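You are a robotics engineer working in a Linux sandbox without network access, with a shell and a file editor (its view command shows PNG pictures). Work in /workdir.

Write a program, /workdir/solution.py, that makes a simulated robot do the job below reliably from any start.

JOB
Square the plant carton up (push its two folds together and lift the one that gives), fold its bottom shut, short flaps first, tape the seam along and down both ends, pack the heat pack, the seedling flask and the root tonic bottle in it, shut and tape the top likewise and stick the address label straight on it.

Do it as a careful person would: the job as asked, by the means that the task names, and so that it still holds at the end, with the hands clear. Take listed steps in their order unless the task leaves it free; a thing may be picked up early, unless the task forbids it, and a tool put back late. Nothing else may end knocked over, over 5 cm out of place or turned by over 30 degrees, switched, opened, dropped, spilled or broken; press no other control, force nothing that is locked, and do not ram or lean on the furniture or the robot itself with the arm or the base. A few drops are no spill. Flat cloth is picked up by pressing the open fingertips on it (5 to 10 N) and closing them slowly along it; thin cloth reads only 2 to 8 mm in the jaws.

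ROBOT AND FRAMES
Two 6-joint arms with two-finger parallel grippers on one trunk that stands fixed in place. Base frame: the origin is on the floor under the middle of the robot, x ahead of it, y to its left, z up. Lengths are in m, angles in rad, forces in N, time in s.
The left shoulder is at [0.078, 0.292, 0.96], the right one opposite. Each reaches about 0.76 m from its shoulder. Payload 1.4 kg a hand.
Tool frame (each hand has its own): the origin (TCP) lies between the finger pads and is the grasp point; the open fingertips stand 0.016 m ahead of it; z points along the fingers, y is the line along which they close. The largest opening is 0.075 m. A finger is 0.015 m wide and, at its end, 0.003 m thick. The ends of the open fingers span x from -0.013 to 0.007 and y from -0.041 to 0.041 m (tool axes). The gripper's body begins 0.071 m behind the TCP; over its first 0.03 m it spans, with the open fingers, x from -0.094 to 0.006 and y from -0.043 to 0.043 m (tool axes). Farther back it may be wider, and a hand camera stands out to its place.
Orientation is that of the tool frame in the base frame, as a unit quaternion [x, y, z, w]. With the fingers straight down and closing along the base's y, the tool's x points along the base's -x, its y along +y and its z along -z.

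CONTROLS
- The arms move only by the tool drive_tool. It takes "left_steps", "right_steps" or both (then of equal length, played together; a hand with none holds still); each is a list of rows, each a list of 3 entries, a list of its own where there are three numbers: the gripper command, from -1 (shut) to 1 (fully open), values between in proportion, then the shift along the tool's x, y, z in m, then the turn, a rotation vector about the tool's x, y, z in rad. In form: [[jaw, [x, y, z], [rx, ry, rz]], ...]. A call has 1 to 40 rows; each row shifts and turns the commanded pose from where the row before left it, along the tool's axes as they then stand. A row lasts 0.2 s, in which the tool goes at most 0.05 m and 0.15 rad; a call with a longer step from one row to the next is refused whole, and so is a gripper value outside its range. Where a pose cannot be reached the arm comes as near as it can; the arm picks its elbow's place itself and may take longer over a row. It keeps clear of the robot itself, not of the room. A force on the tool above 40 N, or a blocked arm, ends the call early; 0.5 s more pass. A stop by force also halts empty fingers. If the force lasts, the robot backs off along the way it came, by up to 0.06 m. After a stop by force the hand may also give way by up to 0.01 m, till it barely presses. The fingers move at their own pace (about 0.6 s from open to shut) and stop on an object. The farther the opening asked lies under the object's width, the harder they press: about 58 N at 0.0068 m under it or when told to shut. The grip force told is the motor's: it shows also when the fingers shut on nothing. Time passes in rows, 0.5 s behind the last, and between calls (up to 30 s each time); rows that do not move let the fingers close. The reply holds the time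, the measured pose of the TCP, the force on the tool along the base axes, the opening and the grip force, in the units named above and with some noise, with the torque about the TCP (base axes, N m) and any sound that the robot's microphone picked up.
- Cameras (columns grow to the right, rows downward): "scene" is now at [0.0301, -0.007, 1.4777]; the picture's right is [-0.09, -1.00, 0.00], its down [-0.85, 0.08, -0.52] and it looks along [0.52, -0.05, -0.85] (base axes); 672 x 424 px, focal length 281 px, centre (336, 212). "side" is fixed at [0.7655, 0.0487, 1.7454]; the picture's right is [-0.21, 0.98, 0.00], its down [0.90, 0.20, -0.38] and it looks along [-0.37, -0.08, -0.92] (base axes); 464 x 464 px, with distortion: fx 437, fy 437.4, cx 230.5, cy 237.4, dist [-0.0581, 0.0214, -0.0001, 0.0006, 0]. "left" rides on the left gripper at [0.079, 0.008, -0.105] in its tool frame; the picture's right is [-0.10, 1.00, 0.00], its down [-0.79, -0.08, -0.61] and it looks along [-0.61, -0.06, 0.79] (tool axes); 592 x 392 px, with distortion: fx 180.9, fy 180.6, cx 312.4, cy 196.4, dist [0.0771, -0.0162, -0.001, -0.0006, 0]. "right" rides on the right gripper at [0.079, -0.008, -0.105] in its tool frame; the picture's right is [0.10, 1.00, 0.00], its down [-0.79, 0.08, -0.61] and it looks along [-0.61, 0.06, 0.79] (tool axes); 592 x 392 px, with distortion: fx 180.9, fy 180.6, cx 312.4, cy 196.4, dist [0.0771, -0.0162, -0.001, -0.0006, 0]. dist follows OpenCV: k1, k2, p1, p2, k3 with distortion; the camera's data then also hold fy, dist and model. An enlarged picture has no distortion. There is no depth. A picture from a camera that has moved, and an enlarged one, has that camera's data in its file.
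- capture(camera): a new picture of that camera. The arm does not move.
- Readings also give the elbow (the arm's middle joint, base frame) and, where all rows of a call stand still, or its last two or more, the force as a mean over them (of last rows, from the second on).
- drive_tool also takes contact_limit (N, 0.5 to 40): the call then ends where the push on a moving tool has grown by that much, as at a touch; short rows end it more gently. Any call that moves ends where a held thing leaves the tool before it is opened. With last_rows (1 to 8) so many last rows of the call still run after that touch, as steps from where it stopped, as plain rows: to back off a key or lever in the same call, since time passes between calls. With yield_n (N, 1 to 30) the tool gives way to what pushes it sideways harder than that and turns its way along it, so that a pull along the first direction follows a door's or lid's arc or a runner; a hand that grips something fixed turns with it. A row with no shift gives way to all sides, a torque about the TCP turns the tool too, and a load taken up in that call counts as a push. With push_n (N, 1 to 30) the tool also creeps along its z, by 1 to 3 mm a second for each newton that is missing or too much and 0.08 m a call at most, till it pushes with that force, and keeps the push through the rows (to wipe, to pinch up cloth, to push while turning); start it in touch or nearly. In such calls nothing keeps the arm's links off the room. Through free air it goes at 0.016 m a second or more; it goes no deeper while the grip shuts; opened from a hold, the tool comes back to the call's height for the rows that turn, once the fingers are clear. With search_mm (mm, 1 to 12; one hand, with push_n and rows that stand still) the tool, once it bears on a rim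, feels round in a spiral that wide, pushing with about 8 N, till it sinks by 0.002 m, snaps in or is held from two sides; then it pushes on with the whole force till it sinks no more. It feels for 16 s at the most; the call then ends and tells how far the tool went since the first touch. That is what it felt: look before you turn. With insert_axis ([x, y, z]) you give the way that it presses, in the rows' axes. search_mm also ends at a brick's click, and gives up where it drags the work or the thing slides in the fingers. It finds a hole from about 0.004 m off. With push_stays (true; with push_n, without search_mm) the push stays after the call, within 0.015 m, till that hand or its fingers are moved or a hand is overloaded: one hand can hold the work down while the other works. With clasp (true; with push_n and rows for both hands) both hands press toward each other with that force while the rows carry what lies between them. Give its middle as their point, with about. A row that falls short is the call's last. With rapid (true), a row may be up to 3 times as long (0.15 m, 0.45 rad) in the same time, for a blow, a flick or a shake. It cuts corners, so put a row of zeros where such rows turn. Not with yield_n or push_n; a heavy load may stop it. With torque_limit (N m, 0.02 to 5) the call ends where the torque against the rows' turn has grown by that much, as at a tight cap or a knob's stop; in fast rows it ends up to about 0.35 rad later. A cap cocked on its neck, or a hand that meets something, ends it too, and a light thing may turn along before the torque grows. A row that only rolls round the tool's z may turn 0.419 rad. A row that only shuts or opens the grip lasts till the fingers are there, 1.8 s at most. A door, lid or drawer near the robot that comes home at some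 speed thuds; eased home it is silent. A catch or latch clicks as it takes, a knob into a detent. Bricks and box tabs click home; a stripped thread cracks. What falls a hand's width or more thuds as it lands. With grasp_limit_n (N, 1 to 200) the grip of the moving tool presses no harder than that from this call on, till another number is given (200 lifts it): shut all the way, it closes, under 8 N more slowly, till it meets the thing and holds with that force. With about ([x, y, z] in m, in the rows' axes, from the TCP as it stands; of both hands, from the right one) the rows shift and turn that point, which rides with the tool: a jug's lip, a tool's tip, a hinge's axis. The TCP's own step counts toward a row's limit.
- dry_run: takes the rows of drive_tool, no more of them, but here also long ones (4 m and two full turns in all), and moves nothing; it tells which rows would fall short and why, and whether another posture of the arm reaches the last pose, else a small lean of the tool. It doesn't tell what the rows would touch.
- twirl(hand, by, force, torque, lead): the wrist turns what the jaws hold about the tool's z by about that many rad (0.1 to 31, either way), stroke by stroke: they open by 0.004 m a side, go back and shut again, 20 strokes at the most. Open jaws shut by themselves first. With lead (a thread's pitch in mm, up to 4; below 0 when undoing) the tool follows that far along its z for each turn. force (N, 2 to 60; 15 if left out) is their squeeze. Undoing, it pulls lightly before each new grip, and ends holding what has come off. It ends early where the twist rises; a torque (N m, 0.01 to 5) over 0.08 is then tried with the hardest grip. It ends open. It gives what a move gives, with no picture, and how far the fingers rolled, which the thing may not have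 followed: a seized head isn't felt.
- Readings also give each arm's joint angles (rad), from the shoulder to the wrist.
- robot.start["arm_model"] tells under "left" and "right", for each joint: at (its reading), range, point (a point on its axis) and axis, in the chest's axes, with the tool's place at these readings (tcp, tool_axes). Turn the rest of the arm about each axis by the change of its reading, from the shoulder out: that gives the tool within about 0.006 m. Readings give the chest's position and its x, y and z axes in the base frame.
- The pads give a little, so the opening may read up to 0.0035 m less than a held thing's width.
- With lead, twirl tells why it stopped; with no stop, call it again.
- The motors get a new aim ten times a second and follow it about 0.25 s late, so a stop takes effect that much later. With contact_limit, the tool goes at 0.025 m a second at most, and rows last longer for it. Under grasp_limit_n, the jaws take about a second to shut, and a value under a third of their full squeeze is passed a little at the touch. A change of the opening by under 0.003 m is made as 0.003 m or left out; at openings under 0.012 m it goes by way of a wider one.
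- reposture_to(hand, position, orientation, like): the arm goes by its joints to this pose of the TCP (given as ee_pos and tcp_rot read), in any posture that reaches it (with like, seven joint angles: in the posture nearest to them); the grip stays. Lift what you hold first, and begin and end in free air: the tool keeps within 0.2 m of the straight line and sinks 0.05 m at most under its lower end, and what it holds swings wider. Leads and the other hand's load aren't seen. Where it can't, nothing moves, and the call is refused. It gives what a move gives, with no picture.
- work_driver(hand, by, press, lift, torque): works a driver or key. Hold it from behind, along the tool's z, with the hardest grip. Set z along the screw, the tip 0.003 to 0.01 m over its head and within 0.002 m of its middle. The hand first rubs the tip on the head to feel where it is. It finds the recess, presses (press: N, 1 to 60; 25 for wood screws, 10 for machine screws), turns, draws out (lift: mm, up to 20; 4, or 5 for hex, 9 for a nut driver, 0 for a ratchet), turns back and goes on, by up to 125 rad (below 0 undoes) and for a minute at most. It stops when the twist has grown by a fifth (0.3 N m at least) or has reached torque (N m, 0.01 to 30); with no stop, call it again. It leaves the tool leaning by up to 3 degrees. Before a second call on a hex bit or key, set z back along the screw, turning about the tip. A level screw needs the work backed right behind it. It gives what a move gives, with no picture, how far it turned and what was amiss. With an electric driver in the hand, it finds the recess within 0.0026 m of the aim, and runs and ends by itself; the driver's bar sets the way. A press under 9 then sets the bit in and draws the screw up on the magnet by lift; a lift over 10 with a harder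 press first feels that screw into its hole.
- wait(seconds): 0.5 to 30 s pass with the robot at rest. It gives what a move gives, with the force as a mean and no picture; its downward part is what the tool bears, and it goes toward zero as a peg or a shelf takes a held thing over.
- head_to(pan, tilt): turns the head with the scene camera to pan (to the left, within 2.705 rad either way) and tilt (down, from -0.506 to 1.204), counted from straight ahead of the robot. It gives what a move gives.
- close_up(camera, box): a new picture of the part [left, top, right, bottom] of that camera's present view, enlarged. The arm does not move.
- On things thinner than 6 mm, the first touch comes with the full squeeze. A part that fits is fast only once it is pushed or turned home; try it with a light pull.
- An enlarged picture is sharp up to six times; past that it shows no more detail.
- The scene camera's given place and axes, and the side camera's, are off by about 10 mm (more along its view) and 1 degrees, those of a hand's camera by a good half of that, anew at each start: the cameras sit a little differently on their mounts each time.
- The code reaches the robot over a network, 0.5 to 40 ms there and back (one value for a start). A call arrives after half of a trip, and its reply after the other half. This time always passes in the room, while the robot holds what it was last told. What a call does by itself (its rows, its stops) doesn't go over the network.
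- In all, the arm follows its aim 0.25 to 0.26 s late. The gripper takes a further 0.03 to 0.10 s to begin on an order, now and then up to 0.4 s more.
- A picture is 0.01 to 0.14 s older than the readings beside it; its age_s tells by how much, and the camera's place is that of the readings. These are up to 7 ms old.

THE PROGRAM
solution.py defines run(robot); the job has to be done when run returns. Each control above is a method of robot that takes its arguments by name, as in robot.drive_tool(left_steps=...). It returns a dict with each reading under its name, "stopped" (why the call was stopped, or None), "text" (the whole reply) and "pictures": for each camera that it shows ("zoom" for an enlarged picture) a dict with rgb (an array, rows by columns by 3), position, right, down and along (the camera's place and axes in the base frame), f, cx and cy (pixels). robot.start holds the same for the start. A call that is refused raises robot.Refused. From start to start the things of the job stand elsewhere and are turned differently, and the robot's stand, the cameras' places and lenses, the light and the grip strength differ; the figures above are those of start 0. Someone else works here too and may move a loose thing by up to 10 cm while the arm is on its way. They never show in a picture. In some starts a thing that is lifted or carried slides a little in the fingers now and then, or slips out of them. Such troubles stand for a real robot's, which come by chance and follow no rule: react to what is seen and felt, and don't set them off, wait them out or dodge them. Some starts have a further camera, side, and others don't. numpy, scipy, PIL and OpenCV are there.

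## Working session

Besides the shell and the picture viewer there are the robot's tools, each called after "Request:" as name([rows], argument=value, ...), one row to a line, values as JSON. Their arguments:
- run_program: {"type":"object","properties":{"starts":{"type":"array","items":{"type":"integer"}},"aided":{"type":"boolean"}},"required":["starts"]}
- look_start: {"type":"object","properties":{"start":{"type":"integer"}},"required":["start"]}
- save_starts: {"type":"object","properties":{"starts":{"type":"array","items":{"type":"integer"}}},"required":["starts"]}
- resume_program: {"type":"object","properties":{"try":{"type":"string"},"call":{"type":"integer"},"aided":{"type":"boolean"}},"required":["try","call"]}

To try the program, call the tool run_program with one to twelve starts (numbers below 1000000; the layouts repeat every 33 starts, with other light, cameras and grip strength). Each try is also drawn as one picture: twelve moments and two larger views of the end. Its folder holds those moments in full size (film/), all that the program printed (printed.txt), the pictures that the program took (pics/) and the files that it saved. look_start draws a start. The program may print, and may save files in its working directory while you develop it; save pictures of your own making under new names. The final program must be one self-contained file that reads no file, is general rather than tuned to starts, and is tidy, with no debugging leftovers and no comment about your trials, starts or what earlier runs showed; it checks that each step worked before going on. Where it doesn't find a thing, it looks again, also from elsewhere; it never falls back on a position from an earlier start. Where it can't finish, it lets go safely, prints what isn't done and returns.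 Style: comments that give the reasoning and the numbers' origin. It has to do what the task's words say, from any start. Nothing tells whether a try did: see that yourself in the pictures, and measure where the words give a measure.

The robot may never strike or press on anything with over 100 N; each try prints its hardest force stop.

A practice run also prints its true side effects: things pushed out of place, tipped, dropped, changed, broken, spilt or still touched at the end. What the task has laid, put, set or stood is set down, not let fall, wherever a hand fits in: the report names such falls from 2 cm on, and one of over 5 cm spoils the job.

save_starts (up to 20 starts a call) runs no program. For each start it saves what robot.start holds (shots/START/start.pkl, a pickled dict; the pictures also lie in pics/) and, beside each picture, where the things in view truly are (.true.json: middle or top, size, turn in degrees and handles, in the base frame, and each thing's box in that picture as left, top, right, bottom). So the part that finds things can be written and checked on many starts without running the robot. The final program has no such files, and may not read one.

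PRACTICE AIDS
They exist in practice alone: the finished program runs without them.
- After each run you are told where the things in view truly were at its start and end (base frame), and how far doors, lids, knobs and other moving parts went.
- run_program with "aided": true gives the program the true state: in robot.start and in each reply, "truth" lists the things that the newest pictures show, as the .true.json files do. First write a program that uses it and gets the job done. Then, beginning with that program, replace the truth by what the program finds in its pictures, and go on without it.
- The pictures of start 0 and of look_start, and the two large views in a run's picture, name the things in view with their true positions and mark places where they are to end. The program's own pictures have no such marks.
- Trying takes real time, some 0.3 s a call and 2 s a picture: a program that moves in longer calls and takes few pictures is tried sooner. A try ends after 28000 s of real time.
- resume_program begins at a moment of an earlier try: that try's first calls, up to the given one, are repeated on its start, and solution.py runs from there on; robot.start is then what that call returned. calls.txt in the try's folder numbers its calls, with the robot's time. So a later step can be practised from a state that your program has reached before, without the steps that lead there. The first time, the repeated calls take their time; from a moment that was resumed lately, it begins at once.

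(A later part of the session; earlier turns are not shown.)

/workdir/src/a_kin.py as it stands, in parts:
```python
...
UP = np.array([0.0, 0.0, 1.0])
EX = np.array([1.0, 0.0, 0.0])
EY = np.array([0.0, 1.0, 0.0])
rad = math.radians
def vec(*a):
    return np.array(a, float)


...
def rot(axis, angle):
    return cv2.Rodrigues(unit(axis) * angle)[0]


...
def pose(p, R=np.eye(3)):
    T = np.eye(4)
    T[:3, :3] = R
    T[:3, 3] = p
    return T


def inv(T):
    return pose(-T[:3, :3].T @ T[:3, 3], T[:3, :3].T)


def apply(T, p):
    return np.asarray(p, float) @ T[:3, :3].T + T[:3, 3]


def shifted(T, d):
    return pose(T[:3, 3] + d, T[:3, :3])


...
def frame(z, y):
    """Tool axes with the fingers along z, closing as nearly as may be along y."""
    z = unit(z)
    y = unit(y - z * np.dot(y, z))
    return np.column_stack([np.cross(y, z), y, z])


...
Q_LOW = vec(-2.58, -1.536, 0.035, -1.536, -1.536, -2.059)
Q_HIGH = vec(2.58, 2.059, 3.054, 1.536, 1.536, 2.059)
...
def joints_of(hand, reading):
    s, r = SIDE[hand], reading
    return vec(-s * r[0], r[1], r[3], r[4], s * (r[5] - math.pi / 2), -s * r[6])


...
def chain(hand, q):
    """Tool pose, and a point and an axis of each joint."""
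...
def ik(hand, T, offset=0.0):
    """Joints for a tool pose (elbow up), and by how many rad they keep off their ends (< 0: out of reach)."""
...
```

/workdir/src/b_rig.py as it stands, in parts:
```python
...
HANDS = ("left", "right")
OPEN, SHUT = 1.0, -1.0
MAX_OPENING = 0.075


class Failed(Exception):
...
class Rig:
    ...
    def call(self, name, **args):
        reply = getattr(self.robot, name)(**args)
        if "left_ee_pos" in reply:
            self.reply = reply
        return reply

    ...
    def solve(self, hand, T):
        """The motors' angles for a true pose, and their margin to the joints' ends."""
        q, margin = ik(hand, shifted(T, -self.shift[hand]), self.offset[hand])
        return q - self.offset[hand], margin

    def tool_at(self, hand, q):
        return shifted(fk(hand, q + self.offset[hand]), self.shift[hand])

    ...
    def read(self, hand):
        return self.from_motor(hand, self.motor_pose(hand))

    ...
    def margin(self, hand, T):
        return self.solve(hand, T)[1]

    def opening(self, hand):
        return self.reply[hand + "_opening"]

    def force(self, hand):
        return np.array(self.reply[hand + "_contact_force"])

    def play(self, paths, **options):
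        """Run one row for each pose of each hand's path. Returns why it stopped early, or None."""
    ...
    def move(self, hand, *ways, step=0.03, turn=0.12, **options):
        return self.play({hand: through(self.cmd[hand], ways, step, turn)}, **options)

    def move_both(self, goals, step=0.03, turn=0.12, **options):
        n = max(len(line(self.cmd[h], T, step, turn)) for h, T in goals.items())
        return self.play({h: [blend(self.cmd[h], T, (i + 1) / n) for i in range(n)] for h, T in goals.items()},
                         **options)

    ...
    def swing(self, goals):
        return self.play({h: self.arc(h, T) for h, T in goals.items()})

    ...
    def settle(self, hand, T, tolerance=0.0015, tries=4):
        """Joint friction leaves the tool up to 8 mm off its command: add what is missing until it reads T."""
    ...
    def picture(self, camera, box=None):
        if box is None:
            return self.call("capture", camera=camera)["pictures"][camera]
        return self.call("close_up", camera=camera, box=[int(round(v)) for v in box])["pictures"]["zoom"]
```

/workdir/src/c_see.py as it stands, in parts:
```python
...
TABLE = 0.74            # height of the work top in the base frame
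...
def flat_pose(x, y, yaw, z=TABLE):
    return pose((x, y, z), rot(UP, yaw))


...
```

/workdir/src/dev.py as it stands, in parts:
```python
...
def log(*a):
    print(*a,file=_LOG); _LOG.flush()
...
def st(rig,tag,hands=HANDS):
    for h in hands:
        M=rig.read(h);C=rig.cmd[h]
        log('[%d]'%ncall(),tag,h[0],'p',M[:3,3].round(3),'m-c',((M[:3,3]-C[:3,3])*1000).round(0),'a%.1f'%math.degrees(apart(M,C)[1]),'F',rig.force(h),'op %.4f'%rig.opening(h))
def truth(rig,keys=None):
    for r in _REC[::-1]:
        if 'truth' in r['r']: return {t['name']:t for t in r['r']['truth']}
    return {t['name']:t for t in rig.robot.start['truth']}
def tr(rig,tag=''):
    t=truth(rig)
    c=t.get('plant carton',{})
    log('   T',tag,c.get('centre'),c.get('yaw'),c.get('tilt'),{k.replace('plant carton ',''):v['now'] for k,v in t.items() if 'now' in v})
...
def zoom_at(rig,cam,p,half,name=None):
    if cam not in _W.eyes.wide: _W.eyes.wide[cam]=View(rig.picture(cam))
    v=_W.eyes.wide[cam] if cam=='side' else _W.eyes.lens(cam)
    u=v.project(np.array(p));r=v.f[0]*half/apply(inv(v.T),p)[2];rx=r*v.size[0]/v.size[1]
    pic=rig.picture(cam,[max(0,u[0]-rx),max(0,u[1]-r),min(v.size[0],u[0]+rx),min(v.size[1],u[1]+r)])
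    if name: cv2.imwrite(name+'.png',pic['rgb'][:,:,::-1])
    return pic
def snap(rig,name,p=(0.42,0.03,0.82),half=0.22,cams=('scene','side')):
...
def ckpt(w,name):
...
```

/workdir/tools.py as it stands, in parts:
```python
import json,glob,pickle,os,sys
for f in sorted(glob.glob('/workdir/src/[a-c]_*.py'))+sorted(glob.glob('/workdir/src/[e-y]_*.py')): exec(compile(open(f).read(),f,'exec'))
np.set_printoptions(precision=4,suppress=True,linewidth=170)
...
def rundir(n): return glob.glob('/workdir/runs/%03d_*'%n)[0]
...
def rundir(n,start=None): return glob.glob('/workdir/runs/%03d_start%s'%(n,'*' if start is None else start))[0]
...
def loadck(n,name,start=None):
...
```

View /tmp/a.png

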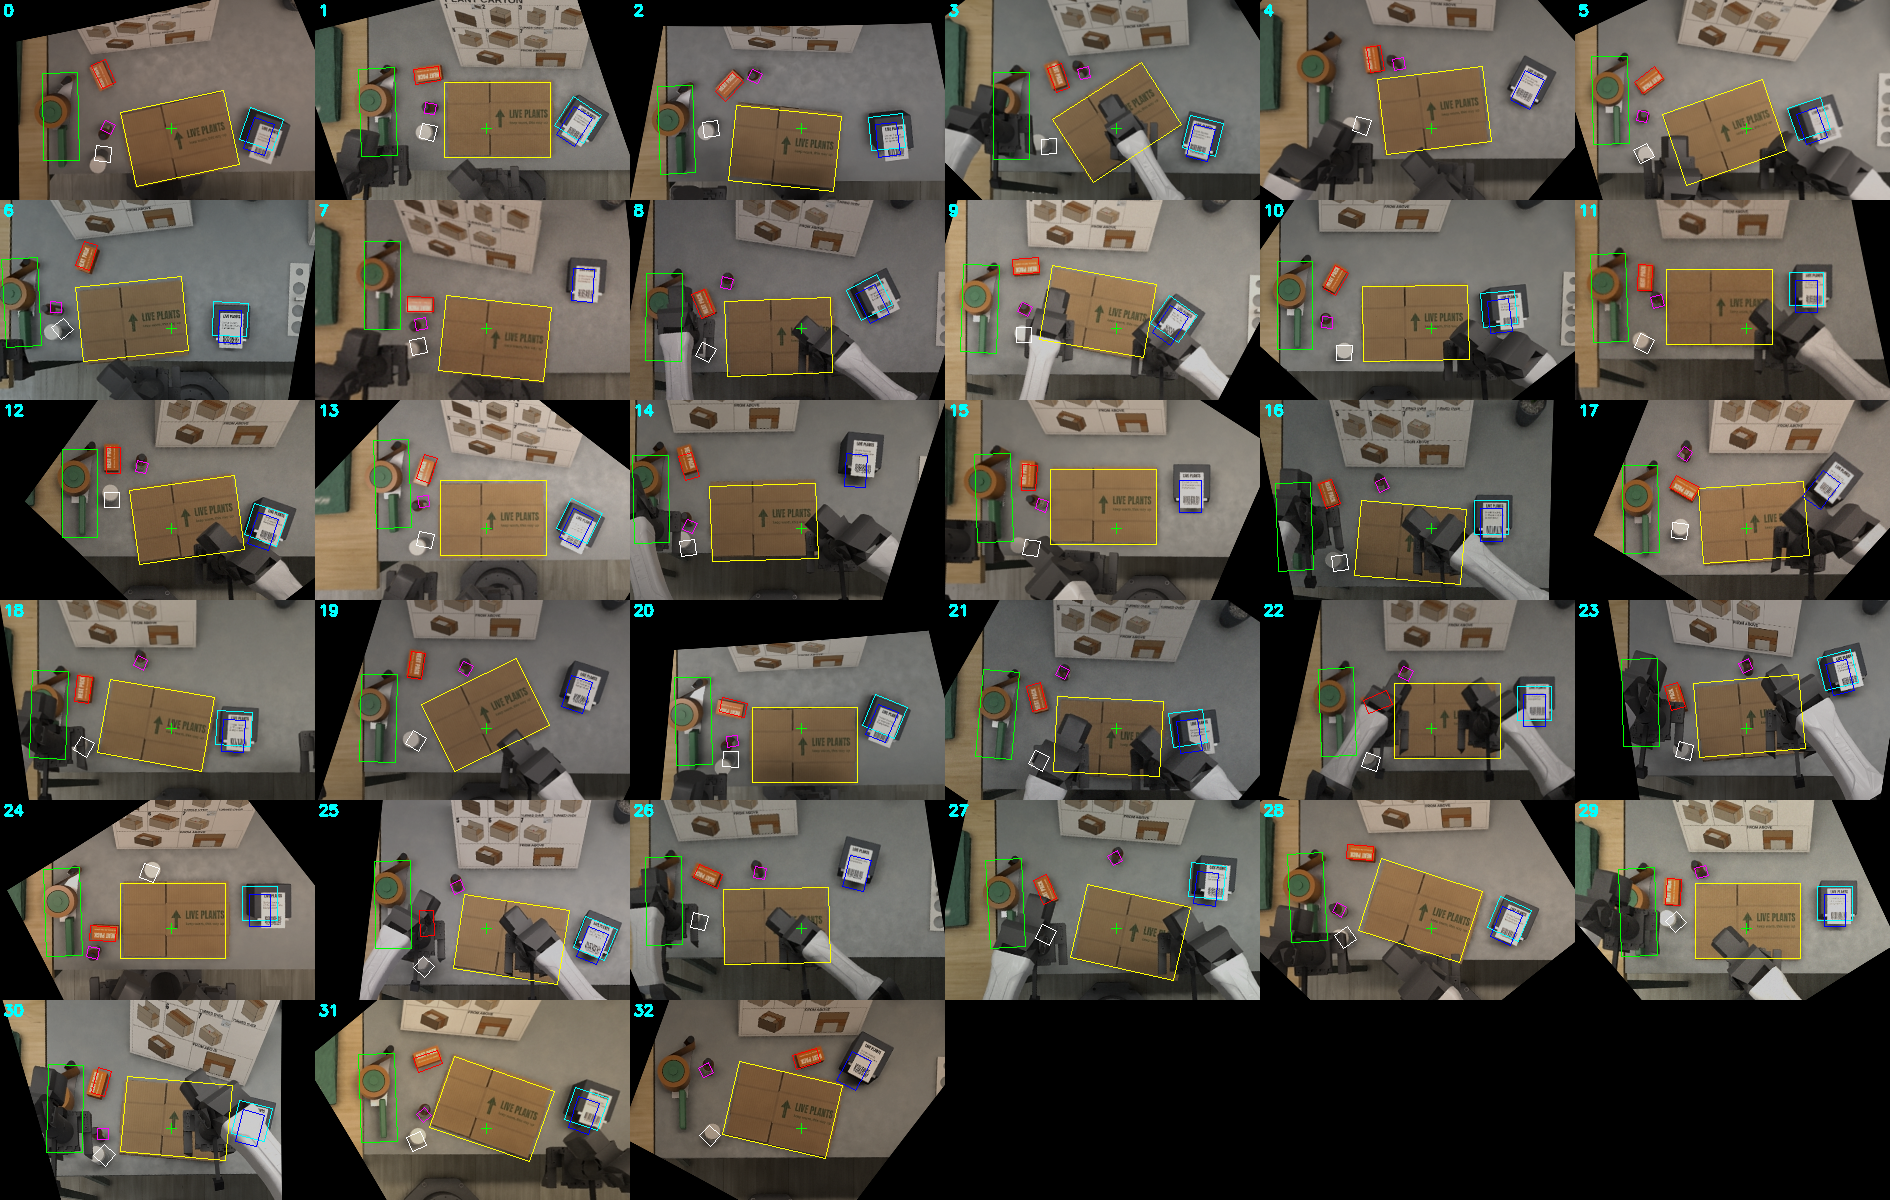

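```bash
cd /workdir && cat > src/d_room.py <<'E'

# ----------------------------------------------------------------- clearance
# The gripper's outline was measured in enlarged pictures. Each finger is a wedge, straight along the
# tool's +x side, where the camera stands out on its stalk.

TIP = 0.016                                 # the fingertips' place along the tool's z
FINGER = ((0.016, -0.003, 0.008, 0.003), (0.005, -0.014, 0.009, 0.004), (-0.006, -0.025, 0.010, 0.006),
          (-0.023, -0.043, 0.010, 0.015), (-0.040, -0.062, 0.010, 0.025), (-0.052, -0.090, 0.010, 0.028),
          (-0.066, -0.090, 0.010, 0.030))  # z, from x, to x, thickness


def hand_balls(opening):
    """Balls (x, y, z, radius) in the tool frame that stand for the gripper."""
    balls = [(x, s * (opening / 2 + y), z, 0.0) for z, x0, x1, thick in FINGER for s in (-1, 1) for y in (0, thick)
             for x in np.linspace(x0, x1, 2 + int((x1 - x0) / 0.03))]
    balls += [(x, y, -0.077, 0.010) for x in (-0.085, -0.057, -0.028, 0.0) for y in (-0.035, -0.012, 0.012, 0.035)]
    balls += [(-0.044, 0, z, 0.031) for z in (-0.10, -0.125)] + [(-0.08, 0, -0.098, 0.014)]
    balls += [(x, 0, -0.122, 0.008) for x in (-0.005, 0.012, 0.029, 0.046, 0.063)] + [(0.087, 0, -0.117, 0.021)]
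    return np.array(balls)


def arm_balls(hand, q):
    """Balls that stand for the wrist's motors and the two links."""
    _, (_, shoulder, elbow, pitch, wrist, _), axes = chain(hand, q)
    balls = [(*wrist, 0.042), (*pitch, 0.045)] + [(*(wrist + s * 0.04 * axes[4]), 0.04) for s in (-1, 1)]
    balls += [(*(pitch + (elbow - pitch) * s), 0.045) for s in np.arange(1, 6) / 5]
    return np.array(balls + [(*(elbow + (shoulder - elbow) * s), 0.05) for s in (0.25, 0.5, 0.75)])


def placed_balls(T, balls):
    return np.column_stack([apply(T, balls[:, :3]), balls[:, 3]])


def body_balls(hand, T, opening):
    return np.vstack([placed_balls(T, hand_balls(opening)), arm_balls(hand, ik(hand, T)[0])])


def balls_gap(a, b):
    return (np.linalg.norm(a[:, None, :3] - b[:, :3], axis=2) - a[:, 3:] - b[:, 3]).min()


class Thing:
    """A box, or an upright cylinder, about the pose T."""

    def __init__(self, T, half, is_round=False):
        self.T, self.half, self.is_round = T, np.asarray(half, float), is_round

    def gap(self, balls):
        p = np.abs((balls[:, :3] - self.T[:3, 3]) @ self.T[:3, :3])
        if self.is_round:
            p = np.column_stack([np.hypot(p[:, 0], p[:, 1]) - self.half[0], p[:, 2] - self.half[2]])
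        else:
            p = p - self.half
        return (np.linalg.norm(np.maximum(p, 0), axis=1) + np.minimum(p.max(1), 0) - balls[:, 3]).min()


def clearance(balls, things):
    return min((t.gap(balls) for t in things), default=1.0)


def tip_pose(point, R, at=(0.002, 0.0, TIP)):
    """The tool pose with axes R whose point at (the shut fingertips, unless given) lies at point."""
    return pose(point - R @ np.asarray(at, float), R)

E
cat >> src/dev.py <<'E'
def true_things(rig):
    t=truth(rig);out={}
    for k in ('heat pack','seedling flask','root tonic bottle','label feeder','address label','green tape gun'):
        if k in t: out[k]=Thing(flat_pose(*t[k]['centre'][:2],rad(t[k]['yaw']),t[k]['centre'][2]),np.array(t[k]['size'])/2,k[0] in 'sr')
    return out
def gaps(rig,h,T,things,op=None):
    b=body_balls(h,T,rig.opening(h) if op is None else op)
    return 'm%.2f '%rig.margin(h,T)+' '.join('%s %.0f'%(k.split()[-1],t.gap(b)*1000) for k,t in things.items() if t.gap(b)<0.03)+' z%.0f'%(((b[:,2]-b[:,3]).min()-TABLE)*1000)
E
sed -i "s/\[a-c\]_\*.py/[a-d]_*.py/" tools.py
cat > exp/e8.py <<'E'
def main(w):
    rig,eyes=w.rig,w.eyes
    C=flat_pose(*w.flat)
    rig.picture('side'); th=true_things(rig); log(list(th))
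    rig.jaw={'left':SHUT,'right':OPEN}
    RL=C[:3,:3]@rot(EY,-0.25)@rot(EX,0.08)@frame(-UP,EY); RR=C[:3,:3]@rot(EX,0.25)@rot(EY,-0.2)@frame(-UP,EY)
    padR=(0.002,-0.0375,TIP)
    L=tip_pose(apply(C,(-0.06,0.197,0.001)),RL); R=tip_pose(apply(C,(-0.045,-0.195,0.001)),RR,padR)
    log(gaps(rig,'left',L,th,0),'|',gaps(rig,'right',R,th,0.075))
    rig.swing({'left':shifted(L,(0,0,0.1)),'right':shifted(R,(0,0,0.1))})
    rig.settle('left',shifted(L,(0,0,0.04)));rig.settle('right',shifted(R,(0,0,0.04)))
    off={h:rig.cmd[h]@inv(rig.read(h)) for h in HANDS}
    rig.move_both({'left':shifted(rig.cmd['left'],(0,0,-0.05)),'right':shifted(rig.cmd['right'],(0,0,-0.05))},step=0.01); st(rig,'down')
    def tips(): log('    tips',apply(inv(C)@rig.read('left'),(0.002,0,TIP)),apply(inv(C)@rig.read('right'),padR))
    tips();snap(rig,'down')
    L0,R0=rig.cmd['left'],rig.cmd['right'];Y=C[:3,1]
    rig.move_both({'left':shifted(L0,-0.025*Y),'right':shifted(R0,0.025*Y+0.008*UP)},step=0.005); st(rig,'touch');tips(); snap(rig,'touch'); tr(rig)
    ckpt(w,'touch')
    R1=rig.cmd['right']
    def arcp(th): return shifted(R1,0.15*(1-math.cos(th))*Y+(0.15*math.sin(th)+0.008)*UP)
    for a,b in ((0,6),(6,16),(16,30),(30,50)):
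        rig.play({'right':[arcp(rad(t)) for t in np.arange(a+2,b+1,2)]}); st(rig,'arc%d'%b);tips(); snap(rig,'arc%d'%b); tr(rig)
    ckpt(w,'sq')
    rig.move('right',shifted(rig.cmd['right'],(0,-0.08,0.03)),step=0.01); snap(rig,'rel'); tr(rig)
    rig.call('wait',seconds=10); snap(rig,'rel2'); tr(rig)
E
./mk exp/e8.py 9 cal
```

```text
resume try runs/009_start17 call 54
```

Request:
resume_program(try="runs/009_start17", call=54, aided=true)

```text
start 17: the program ran to its end; ended at 105 s after 33 calls; force stops 0; side effects: none; picture: runs/013_start17/film.png
truly, at the start (base frame, m): plant carton middle [0.467, 0.049, 0.742], turned -86.0 degrees; heat pack middle [0.593, 0.217, 0.751], turned 60.0 degrees; plant carton inside top [0.418, 0.046, 0.818], turned -86.0 degrees; seedling flask middle [0.442, 0.234, 0.779], turned 173.0 degrees; root tonic bottle middle [0.711, 0.214, 0.781], turned 143.0 degrees; address label middle [0.585, -0.263, 0.815], turned -128.0 degrees; plant carton back bottom flap middle [0.383, -0.106, 0.751], turned to 0.0 degrees (shut 90.0, open 0.0); plant carton front bottom flap middle [0.374, 0.044, 0.742], turned to 0.0 degrees (shut 90.0, open 0.0); plant carton left bottom flap middle [0.375, 0.079, 0.748], turned to 0.0 degrees (shut 90.0, open 0.0); plant carton back wall middle [0.477, -0.1, 0.751], turned to 178.0 degrees (shut 90.0, open 0.0); plant carton left wall middle [0.465, 0.085, 0.748], turned to 2.0 degrees (shut 90.0, open 0.0); plant carton back top flap middle [0.57, -0.094, 0.751], turned to 0.0 degrees (shut 90.0, open 0.0); plant carton front top flap middle [0.561, 0.055, 0.742], turned to 0.0 degrees (shut 90.0, open 0.0); plant carton left top flap middle [0.555, 0.09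, 0.748], turned to 0.0 degrees (shut 90.0, open 0.0); green tape gun middle [0.517, 0.37, 0.769], turned 1.0 degrees
truly, at the end (base frame, m): plant carton middle [0.473, 0.053, 0.742], turned -88.0 degrees; heat pack middle [0.594, 0.222, 0.751], turned 62.0 degrees; plant carton inside top [0.423, 0.051, 0.819], turned -88.0 degrees; seedling flask middle [0.442, 0.234, 0.779], turned 173.0 degrees; root tonic bottle middle [0.711, 0.214, 0.781], turned 143.0 degrees; address label middle [0.585, -0.263, 0.815], turned -128.0 degrees; plant carton left bottom flap middle [0.381, 0.085, 0.748], turned to 0.7 degrees (shut 90.0, open 0.0); plant carton left wall middle [0.471, 0.088, 0.748], turned to 2.0 degrees (shut 90.0, open 0.0); plant carton front bottom flap middle [0.379, 0.05, 0.742], turned to -0.4 degrees (shut 90.0, open 0.0); plant carton right bottom flap middle [0.39, -0.135, 0.745], turned to -0.1 degrees (shut 90.0, open 0.0); plant carton left top flap middle [0.561, 0.092, 0.748], turned to 0.2 degrees (shut 90.0, open 0.0); plant carton back bottom flap middle [0.385, -0.1, 0.751], turned to 0.5 degrees (shut 90.0, open 0.0); plant carton back wall middle [0.479, -0.096, 0.751], turned to 178.0 degrees (shut 90.0, open 0.0); plant carton front top flap middle [0.566, 0.057, 0.742], turned to 0.1 degrees (shut 90.0, open 0.0); plant carton back top flap middle [0.572, -0.093, 0.751], turned to 0.2 degrees (shut 90.0, open 0.0); label feeder middle [0.605, -0.279, 0.777], turned -128.0 degrees
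truly, parts that move: plant carton back bottom flap turns from 90 (shut) to 0 (open) degrees: 0 at the start, 0 to 0.5 on the way, 0.5 at the end; plant carton front bottom flap turns from 90 (shut) to 0 (open) degrees: 0 at the start, -0.7 to 0 on the way, -0.4 at the end; plant carton left bottom flap turns from 90 (shut) to 0 (open) degrees: 0 at the start, 0 to 0.9 on the way, 0.7 at the end; plant carton back wall turns from 90 (shut) to 0 (open) degrees: 178 at the start, 178 to 178 on the way, 178 at the end; plant carton left wall turns from 90 (shut) to 0 (open) degrees: 2 at the start, 2 to 2 on the way, 2 at the end; plant carton back top flap turns from 90 (shut) to 0 (open) degrees: 0 at the start, 0 to 0.2 on the way, 0.2 at the end; plant carton front top flap turns from 90 (shut) to 0 (open) degrees: 0 at the start, 0 to 0.1 on the way, 0.1 at the end; plant carton left top flap turns from 90 (shut) to 0 (open) degrees: 0 at the start, 0 to 0.2 on the way, 0.2 at the end
```

```bash
cd /workdir && R=$(./last) && cat $R/log.txt; ./mont 2 900 $R/s_*.png
```

```text
['heat pack', 'seedling flask', 'root tonic bottle', 'address label', 'green tape gun']
m1.10 flask 15 z-1 | m1.12 label 1 z-1
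[63] down l p [0.405 0.169 0.755] m-c [ 4. -1. 13.] a0.9 F [-5.6  2.7 10. ] op 0.0000
[63] down r p [ 0.444 -0.188  0.765] m-c [ 3. -2. 13.] a1.1 F [-2.2 -1.1  7.5] op 0.0748
    tips [-0.0587  0.1974 -0.0006] [-0.0436 -0.1942 -0.0004]
[67] touch l p [0.404 0.164 0.755] m-c [ 2. 19. 13.] a3.5 F [-4.6  7.   8.6] op 0.0000
[67] touch r p [ 0.44  -0.169  0.764] m-c [ 1. -8.  5.] a2.2 F [-4.2 -2.6  3.3] op 0.0751
    tips [-0.06    0.1941 -0.0004] [-0.047  -0.1763  0.0004]
   T  [0.47, 0.056, 0.742] -88.0 0 {'left bottom flap': 0.0, 'back wall': 178.0, 'back bottom flap': 0.0, 'left wall': 2.0, 'front bottom flap': 0.0, 'back top flap': 0.0, 'left top flap': 0.0, 'front top flap': -0.0}
CKPT touch 69
[70] arc6 l p [0.404 0.164 0.755] m-c [ 2. 19. 13.] a3.5 F [-4.5  6.9  8. ] op 0.0000
[70] arc6 r p [ 0.435 -0.169  0.771] m-c [ -4.  -9. -12.] a2.3 F [ 0.1 -1.1 -3.4] op 0.0751
    tips [-0.06    0.1941 -0.0004] [-0.052  -0.1754  0.0065]
   T  [0.469, 0.056, 0.743] -88.0 1 {'left bottom flap': 0.0, 'back wall': 178.0, 'back bottom flap': 0.0, 'left wall': 2.0, 'front bottom flap': 0.0, 'back top flap': 0.0, 'left top flap': 0.0, 'front top flap': -0.0}
[73] arc16 l p [0.404 0.164 0.755] m-c [ 2. 19. 13.] a3.6 F [-4.3  6.4  7.5] op 0.0000
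[73] arc16 r p [ 0.437 -0.167  0.797] m-c [ -2. -12. -12.] a2.3 F [ 3.7 -1.9 -4.9] op 0.0751
    tips [-0.06    0.1941 -0.0004] [-0.0504 -0.1741  0.0327]
   T  [0.47, 0.056, 0.751] -88.0 5 {'left bottom flap': 0.4, 'back wall': 178.0, 'back bottom flap': 0.0, 'left wall': 2.0, 'front bottom flap': -0.0, 'back top flap': 0.0, 'left top flap': 0.0, 'front top flap': -0.0}
[76] arc30 l p [0.404 0.164 0.755] m-c [ 2. 19. 13.] a3.6 F [-4.2  5.6  7.3] op 0.0000
[76] arc30 r p [ 0.438 -0.161  0.829] m-c [  0. -20. -14.] a3.9 F [ 0.2 -5.8 -1.4] op 0.0751
    tips [-0.06    0.1942 -0.0004] [-0.0491 -0.1689  0.0655]
   T  [0.47, 0.057, 0.761] -88.0 10 {'left bottom flap': 0.5, 'back wall': 178.0, 'back bottom flap': 0.0, 'left wall': 2.0, 'front bottom flap': -0.2, 'back top flap': 0.0, 'left top flap': 0.0, 'front top flap': -0.0}
[79] arc50 l p [0.403 0.165 0.756] m-c [ 1. 20. 13.] a3.9 F [-4.5  7.2  7.3] op 0.0000
[79] arc50 r p [ 0.438 -0.147  0.87 ] m-c [  3. -40. -12.] a8.2 F [ 4.2 -8.2 -1.1] op 0.0751
    tips [-0.0602  0.1954 -0.0001] [-0.048  -0.1564  0.1093]
   T  [0.47, 0.061, 0.774] -88.0 17 {'left bottom flap': 0.9, 'back wall': 178.0, 'back bottom flap': 0.0, 'left wall': 2.0, 'front bottom flap': -0.7, 'back top flap': 0.0, 'left top flap': 0.0, 'front top flap': -0.0}
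CKPT sq 81
   T  [0.473, 0.053, 0.742] -88.0 0 {'left bottom flap': 0.7, 'left wall': 2.0, 'front bottom flap': -0.4, 'left top flap': 0.2, 'back bottom flap': 0.5, 'back wall': 178.0, 'front top flap': 0.1, 'back top flap': 0.2}
   T  [0.473, 0.053, 0.742] -88.0 0 {'left bottom flap': 0.7, 'left wall': 2.0, 'front bottom flap': -0.4, 'left top flap': 0.2, 'back bottom flap': 0.5, 'back wall': 178.0, 'front top flap': 0.1, 'back top flap': 0.2}
```

View /tmp/a.png

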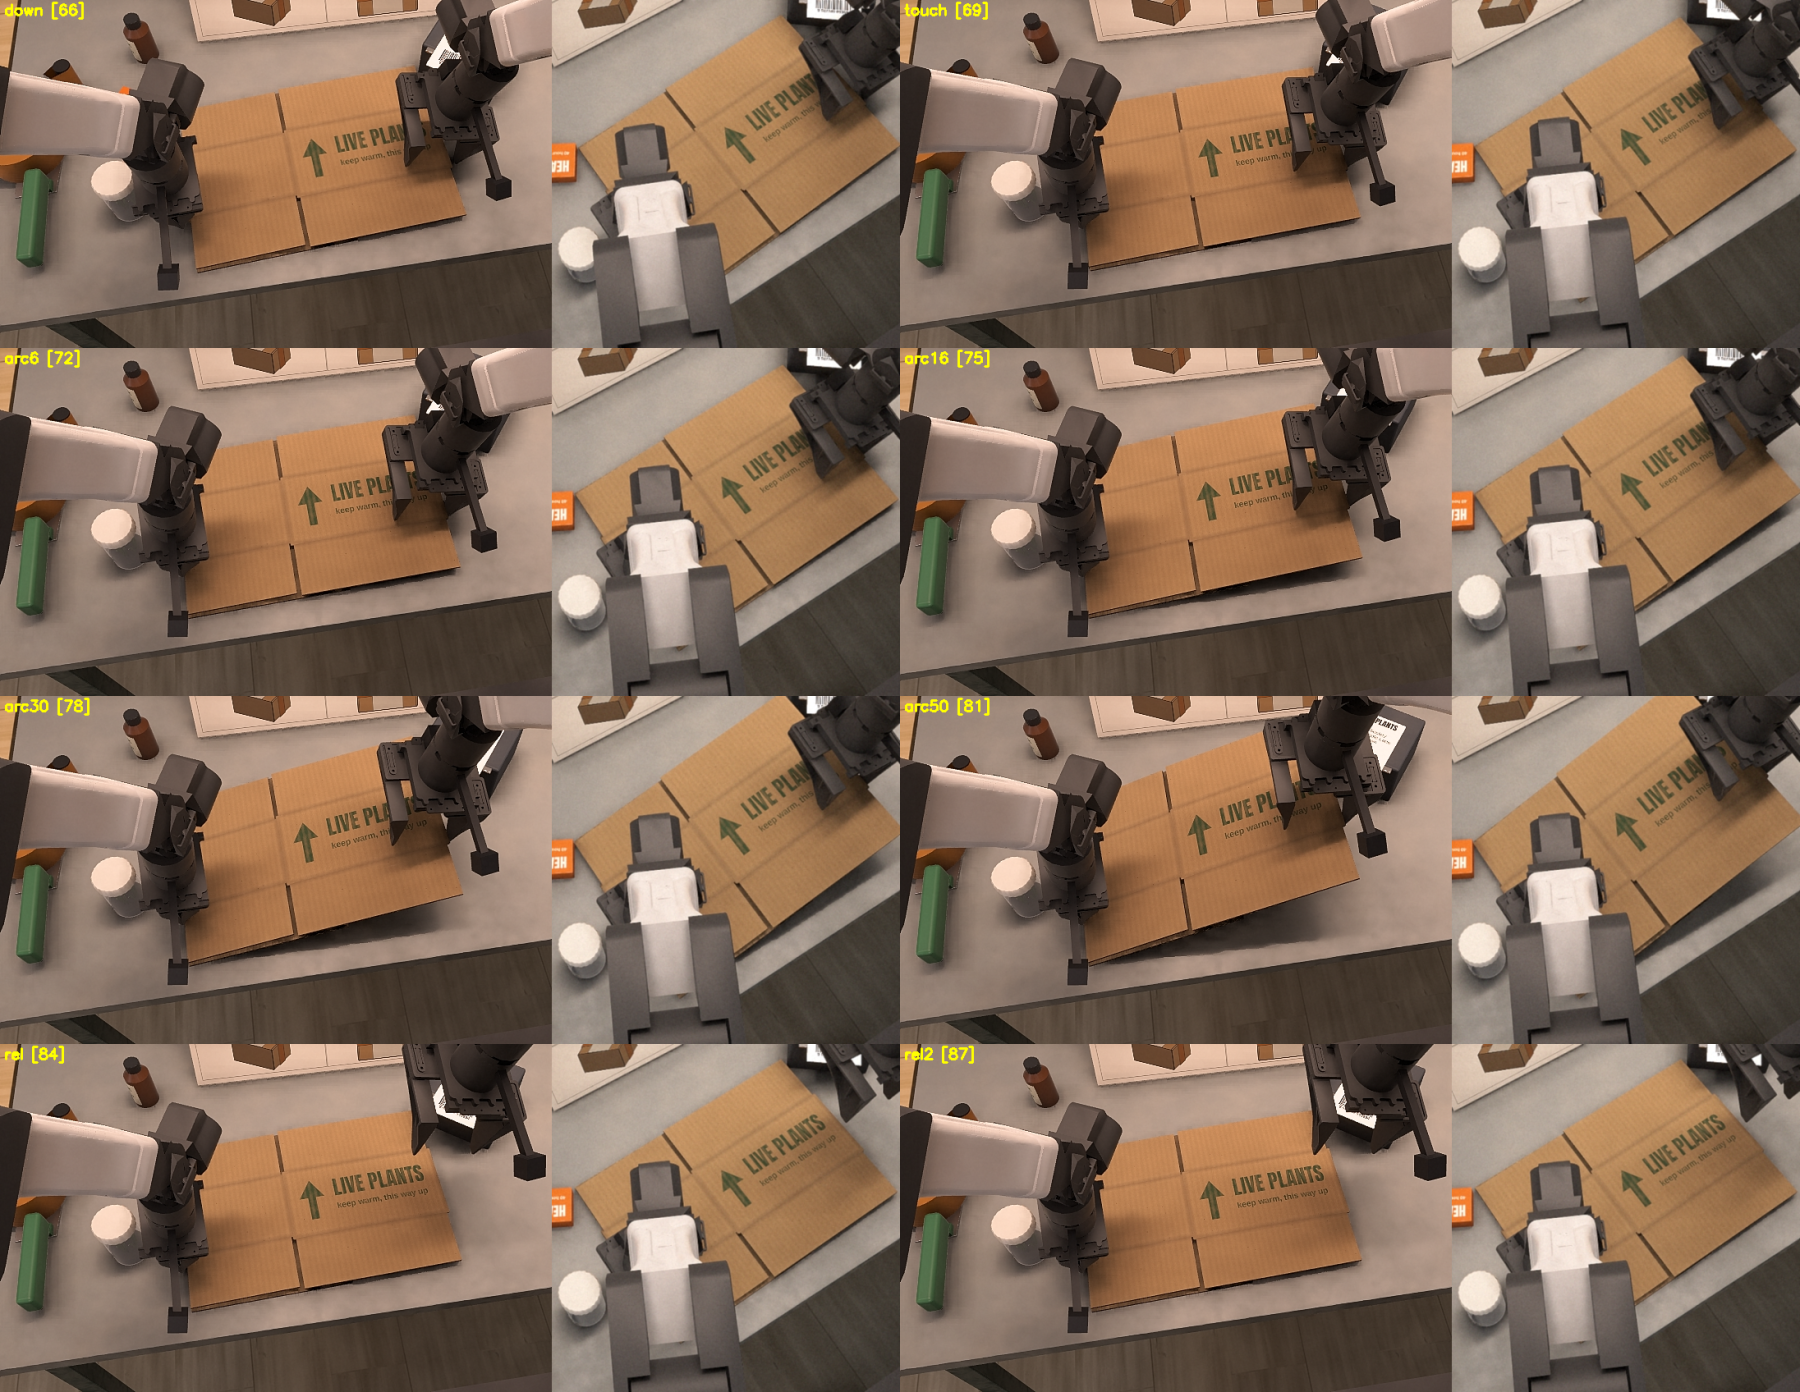

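```bash
cd /workdir && python3 - <<'E'
exec(open('/workdir/tools.py').read())
w=loadck(9,'cal');rig=w.rig
for h in HANDS:
  D=[];Tq=[]
  for n in (10,12,13):
    for r in pickle.load(open(rundir(n)+'/rec.pkl','rb')):
        if r['name']!='drive_tool' or r['r']['stopped']: continue
        L=r['last'];q=joints_of(h,L[h+'_joint angles']);qc=rig.solve(h,r['cmd'][h])[0]
        T,P,A=chain(h,q);F=np.array(L[h+'_contact_force']);M=np.array(L[h+'_wrist_torque'])
        tau=np.array([a@(np.cross(T[:3,3]-p,F)+M) for p,a in zip(P,A)])
        D.append(q-qc);Tq.append(tau)
  D=np.array(D);Tq=np.array(Tq)
  for i in range(6):
    k,b=np.polyfit(D[:,i],Tq[:,i],1);print(h,i,'k %.1f b %.2f res %.2f'%(k,b,np.std(Tq[:,i]-k*D[:,i]-b)),'range',D[:,i].min().round(3),D[:,i].max().round(3),'med|d| %.4f'%np.median(abs(D[:,i])))
E
```

```text
left 0 k 70.3 b -0.01 res 0.28 range -0.005 0.02 med|d| 0.0038
left 1 k 43.7 b -0.26 res 0.52 range -0.05 0.055 med|d| 0.0110
left 2 k 21.7 b 0.19 res 1.01 range -0.027 0.011 med|d| 0.0094
left 3 k 31.7 b 0.13 res 0.70 range -0.013 0.05 med|d| 0.0114
left 4 k 12.5 b 0.03 res 0.15 range -0.066 0.061 med|d| 0.0097
left 5 k 11.6 b 0.03 res 0.06 range -0.012 0.031 med|d| 0.0098
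right 0 k 65.9 b -0.20 res 0.36 range -0.041 0.016 med|d| 0.0046
right 1 k 48.6 b -0.26 res 0.95 range -0.078 0.024 med|d| 0.0161
right 2 k 79.3 b -0.03 res 0.70 range -0.043 0.02 med|d| 0.0097
right 3 k 13.7 b -0.06 res 0.87 range -0.087 0.104 med|d| 0.0095
right 4 k 12.1 b 0.05 res 0.17 range -0.124 0.017 med|d| 0.0129
right 5 k 12.1 b -0.04 res 0.08 range -0.042 0.015 med|d| 0.0060
```

```bash
cd /workdir && python3 - <<'E'
s=open('src/b_rig.py').read()
s=s.replace('''MAX_OPENING = 0.075
''','''MAX_OPENING = 0.075
STIFFNESS = vec(80, 80, 80, 12, 12, 12)     # N m per rad: each joint's torque over its lag, from the readings
''')
s=s.replace('''    def opening(self, hand):''','''    def loaded(self, hand, T, force, at=(0, 0, 0)):
        """The command under which the soft joints rest at T while the tool's point at pushes with this force."""
        q = self.solve(hand, T)[0]
        _, points, axes = chain(hand, q + self.offset[hand])
        torque = np.sum(axes * np.cross(apply(T, at) - self.shift[hand] - points, force), 1)
        return self.tool_at(hand, np.clip(q + torque / STIFFNESS, Q_LOW + 0.01, Q_HIGH - 0.01))

    def opening(self, hand):''')
open('src/b_rig.py','w').write(s)
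E
cat > exp/e9.py <<'E'
def main(w):
    rig,eyes=w.rig,w.eyes
    C=flat_pose(*w.flat);Y=C[:3,1]
    padR=(0.002,-0.0375,TIP);tip=(0.002,0,TIP)
    def tips(): log('    tips',apply(inv(C)@rig.read('left'),tip),apply(inv(C)@rig.read('right'),padR))
    L,R=rig.read('left'),rig.read('right')
    for F in (8,12,16,20,25,30):
        rig.move_both({'left':rig.loaded('left',L,-F*Y-4*UP,tip),'right':rig.loaded('right',shifted(R,0.012*UP),F*Y+3*UP,padR)},step=0.005,turn=0.03)
        st(rig,'F%d'%F);tips();snap(rig,'F%d'%F,cams=('scene',)); tr(rig)
        if truth(rig)['plant carton left wall']['now']>10: break
    ckpt(w,'open')
E
./mk exp/e9.py 13 touch
```

```text
resume try runs/013_start17 call 69
```

Request:
resume_program(try="runs/013_start17", call=69, aided=true)

```text
start 17: the program ran to its end; ended at 95 s after 12 calls; force stops 0; side effects: mo carton right is still touched; mo carton left bottom is still touched; picture: runs/014_start17/film.png
truly, at the start (base frame, m): plant carton middle [0.467, 0.049, 0.742], turned -86.0 degrees; heat pack middle [0.593, 0.217, 0.751], turned 60.0 degrees; plant carton inside top [0.418, 0.046, 0.818], turned -86.0 degrees; seedling flask middle [0.442, 0.234, 0.779], turned 173.0 degrees; root tonic bottle middle [0.711, 0.214, 0.781], turned 143.0 degrees; address label middle [0.585, -0.263, 0.815], turned -128.0 degrees; plant carton back bottom flap middle [0.383, -0.106, 0.751], turned to 0.0 degrees (shut 90.0, open 0.0); plant carton front bottom flap middle [0.374, 0.044, 0.742], turned to 0.0 degrees (shut 90.0, open 0.0); plant carton left bottom flap middle [0.375, 0.079, 0.748], turned to 0.0 degrees (shut 90.0, open 0.0); plant carton back wall middle [0.477, -0.1, 0.751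], turned to 178.0 degrees (shut 90.0, open 0.0); plant carton left wall middle [0.465, 0.085, 0.748], turned to 2.0 degrees (shut 90.0, open 0.0); plant carton back top flap middle [0.57, -0.094, 0.751], turned to 0.0 degrees (shut 90.0, open 0.0); plant carton front top flap middle [0.561, 0.055, 0.742], turned to 0.0 degrees (shut 90.0, open 0.0); plant carton left top flap middle [0.555, 0.09, 0.748], turned to 0.0 degrees (shut 90.0, open 0.0); green tape gun middle [0.517, 0.37, 0.769], turned 1.0 degrees
truly, at the end (base frame, m): heat pack middle [0.593, 0.229, 0.751], turned 60.0 degrees; plant carton inside top [0.423, 0.06, 0.824], turned -85.0 degrees; seedling flask middle [0.442, 0.234, 0.779], turned 173.0 degrees; root tonic bottle middle [0.711, 0.214, 0.781], turned 143.0 degrees; address label middle [0.585, -0.263, 0.815], turned -128.0 degrees; plant carton left bottom flap middle [0.38, 0.088, 0.752], turned to 0.3 degrees (shut 90.0, open 0.0); plant carton back wall middle [0.486, -0.088, 0.764], turned to 178.0 degrees (shut 90.0, open 0.0); plant carton back bottom flap middle [0.392, -0.097, 0.764], turned to 0.0 degrees (shut 90.0, open 0.0); plant carton left wall middle [0.47, 0.095, 0.752], turned to 2.0 degrees (shut 90.0, open 0.0); plant carton front bottom flap middle [0.379, 0.052, 0.747], turned to 0.1 degrees (shut 90.0, open 0.0); plant carton back top flap middle [0.579, -0.08, 0.765], turned to 0.0 degrees (shut 90.0, open 0.0); plant carton left top flap middle [0.559, 0.103, 0.753], turned to 0.0 degrees (shut 90.0, open 0.0); plant carton front top flap middle [0.566, 0.068, 0.748], turned to -0.0 degrees (shut 90.0, open 0.0); label feeder middle [0.605, -0.279, 0.777], turned -128.0 degrees; green tape gun middle [0.517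, 0.37, 0.769], turned 1.0 degrees; carton leaflet middle [0.818, -0.078, 0.873], turned -90.0 degrees
truly, parts that move: plant carton back bottom flap turns from 90 (shut) to 0 (open) degrees: 0 at the start, 0 to 0 on the way, 0 at the end; plant carton front bottom flap turns from 90 (shut) to 0 (open) degrees: 0 at the start, 0 to 0.1 on the way, 0.1 at the end; plant carton left bottom flap turns from 90 (shut) to 0 (open) degrees: 0 at the start, 0 to 0.4 on the way, 0.3 at the end; plant carton back wall turns from 90 (shut) to 0 (open) degrees: 178 at the start, 178 to 178 on the way, 178 at the end; plant carton left wall turns from 90 (shut) to 0 (open) degrees: 2 at the start, 2 to 2 on the way, 2 at the end; plant carton back top flap turns from 90 (shut) to 0 (open) degrees: 0 at the start, 0 to 0 on the way, 0 at the end; plant carton front top flap turns from 90 (shut) to 0 (open) degrees: 0 at the start, 0 to 0 on the way, -0 at the end; plant carton left top flap turns from 90 (shut) to 0 (open) degrees: 0 at the start, 0 to 0 on the way, 0 at the end
```

```bash
cd /workdir && R=$(./last) && cat $R/log.txt; ./mont 3 500 $R/s_*.png
```

```text
[70] F8 l p [0.404 0.163 0.756] m-c [-8. 40.  2.] a8.9 F [-0.4  7.9  2.7] op 0.0000
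[70] F8 r p [ 0.442 -0.166  0.775] m-c [ -1. -35. -19.] a7.6 F [-1.3 -7.1 -2.6] op 0.0751
    tips [-0.0602  0.1928  0.    ] [-0.0443 -0.1727  0.01  ]
   T  None None None {'left bottom flap': 0.1, 'back wall': 178.0, 'back bottom flap': 0.0, 'left wall': 2.0, 'front bottom flap': 0.0, 'back top flap': 0.0, 'left top flap': 0.0, 'front top flap': -0.0}
[72] F12 l p [0.403 0.162 0.756] m-c [-14.  60.  -4.] a13.4 F [-3.1 13.3  2.4] op 0.0000
[72] F12 r p [ 0.444 -0.164  0.778] m-c [  4. -51. -22.] a11.2 F [  0.7 -11.3  -2.9] op 0.0751
    tips [-0.0606  0.1916  0.0001] [-0.0416 -0.171   0.0132]
   T  None None None {'left bottom flap': 0.2, 'back wall': 178.0, 'back bottom flap': 0.0, 'left wall': 2.0, 'front bottom flap': 0.0, 'back top flap': 0.0, 'left top flap': 0.0, 'front top flap': -0.0}
[74] F16 l p [0.403 0.16  0.756] m-c [-20.  81. -11.] a17.9 F [-1.3 15.8  4.3] op 0.0000
[74] F16 r p [ 0.445 -0.163  0.779] m-c [  8. -67. -27.] a15.0 F [  2.2 -13.7  -2.5] op 0.0751
    tips [-0.0608  0.1904  0.0001] [-0.0409 -0.1698  0.0142]
   T  None None None {'left bottom flap': 0.3, 'back wall': 178.0, 'back bottom flap': 0.0, 'left wall': 2.0, 'front bottom flap': 0.0, 'back top flap': 0.0, 'left top flap': 0.0, 'front top flap': -0.0}
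[76] F20 l p [0.403 0.159 0.756] m-c [-24. 101. -19.] a22.5 F [-1.7 18.7  2.5] op 0.0000
[76] F20 r p [ 0.446 -0.161  0.78 ] m-c [ 12. -83. -33.] a18.7 F [  3.1 -16.9  -2.7] op 0.0751
    tips [-0.0609  0.189   0.0003] [-0.0398 -0.1683  0.0155]
   T  None None None {'left bottom flap': 0.3, 'back wall': 178.0, 'back bottom flap': 0.0, 'left wall': 2.0, 'front bottom flap': 0.0, 'back top flap': 0.0, 'left top flap': 0.0, 'front top flap': -0.0}
[78] F25 l p [0.403 0.158 0.756] m-c [-28. 127. -31.] a28.1 F [-1.8 23.2  2.5] op 0.0000
[78] F25 r p [ 0.447 -0.16   0.781] m-c [  21. -101.  -42.] a23.3 F [  1.  -22.3  -1.5] op 0.0751
    tips [-0.0609  0.1876  0.0001] [-0.0374 -0.1667  0.0166]
   T  None None None {'left bottom flap': 0.4, 'back wall': 178.0, 'back bottom flap': 0.0, 'left wall': 2.0, 'front bottom flap': 0.0, 'back top flap': 0.0, 'left top flap': 0.0, 'front top flap': -0.0}
[80] F30 l p [0.401 0.156 0.756] m-c [-32. 151. -45.] a33.8 F [-5.5 27.2  4.6] op 0.0000
[80] F30 r p [ 0.452 -0.157  0.785] m-c [  33. -118.  -49.] a27.8 F [  0.2 -25.3  -0.9] op 0.0751
    tips [-0.0634  0.1859  0.0001] [-0.0317 -0.1643  0.0203]
   T  None None None {'left bottom flap': 0.3, 'back wall': 178.0, 'back bottom flap': 0.0, 'left wall': 2.0, 'front bottom flap': 0.1, 'back top flap': 0.0, 'left top flap': 0.0, 'front top flap': -0.0}
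CKPT open 81
```

View /tmp/a.png

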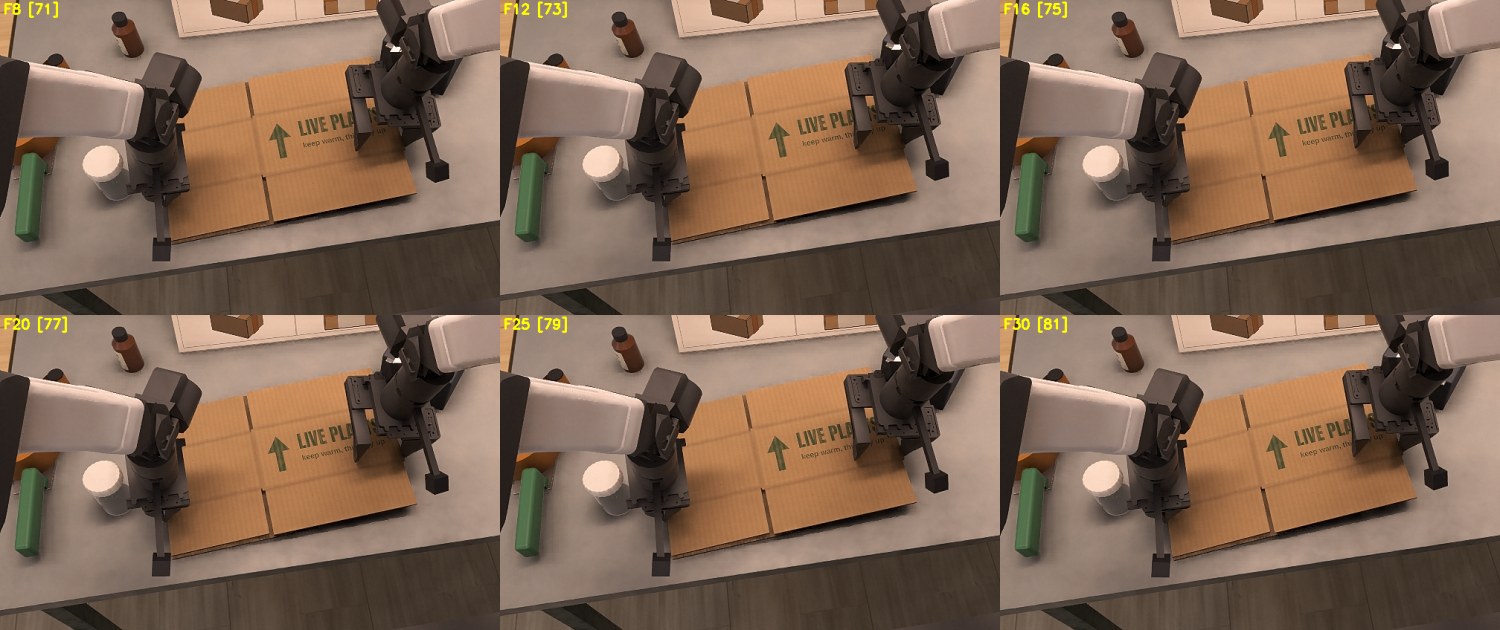

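```bash
cd /workdir
cat > exp/e10.py <<'E'
def main(w):
    rig,eyes=w.rig,w.eyes
    C=flat_pose(*w.flat);Y=C[:3,1]
    rig.jaw={'left':OPEN,'right':OPEN}
    RL=C[:3,:3]@rot(EX,0.25)@rot(EY,-rad(50))@frame(-UP,EY); RR=C[:3,:3]@rot(EX,0.3)@rot(EY,-0.2)@frame(-UP,EY)
    padR=(0.002,-0.0375,TIP);tip=(0.007,-0.039,TIP)
    def tips(): log('    tips',apply(inv(C)@rig.read('left'),tip),apply(inv(C)@rig.read('right'),padR))
    L=tip_pose(apply(C,(-0.120,0.0355,0.018)),RL,tip); R=tip_pose(apply(C,(-0.045,-0.193,0.001)),RR,padR)
    log(gaps(rig,'left',L,{},0.075),'|',gaps(rig,'right',R,{},0.075))
    rig.swing({'left':shifted(L,(0,0,0.06))})
    rig.move('left',L,step=0.02);rig.settle('left',L,0.001,6);tips()
    zoom_at(rig,'left',apply(L,tip),0.03,'z0')
    for k,dy in enumerate((0,0.002,-0.002,0.004,-0.004)):
        if k: rig.move('left',shifted(L,dy*Y+0.008*UP),step=0.01);rig.settle('left',shifted(L,dy*Y),0.001,6)
        rig.move('left',rig.loaded('left',shifted(rig.cmd['left'],-0.018*UP),-3*UP,tip),step=0.005);st(rig,'try',['left']);tips()
        if apply(inv(C)@rig.read('left'),tip)[2]<0.008: break
    zoom_at(rig,'left',apply(L,tip),0.03,'z1')
    ckpt(w,'slot')
    rig.swing({'right':shifted(R,(0,0,0.1))})
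    rig.settle('right',shifted(R,(0,0,0.04)))
    rig.move('right',shifted(rig.cmd['right'],(0,0,-0.045)),step=0.01); st(rig,'down');tips()
    R1=tip_pose(apply(C,(-0.045,-0.182,0.001)),RR,padR)
    def arcp(th): return rig.loaded('right',shifted(R1,0.15*(1-math.cos(th))*Y+(0.15*math.sin(th))*UP),3*Y+min(th*20,3)*UP,padR)
    rig.move('right',arcp(0),step=0.005);st(rig,'touch');tips()
    for a,b in ((0,6),(6,12),(12,20),(20,30)):
        rig.play({'right':[arcp(rad(t)) for t in np.arange(a+2,b+1,2)]}); st(rig,'arc%d'%b);tips(); snap(rig,'arc%d'%b,cams=('scene','left')); tr(rig)
    ckpt(w,'sq')
    rig.move('right',shifted(rig.cmd['right'],(0,-0.05,0.03)),step=0.01); snap(rig,'rel',cams=('scene','left')); tr(rig)
    rig.call('wait',seconds=10); snap(rig,'rel2',cams=('scene','left')); tr(rig)
E
./mk exp/e10.py 9 cal
```

```text
resume try runs/009_start17 call 54
```

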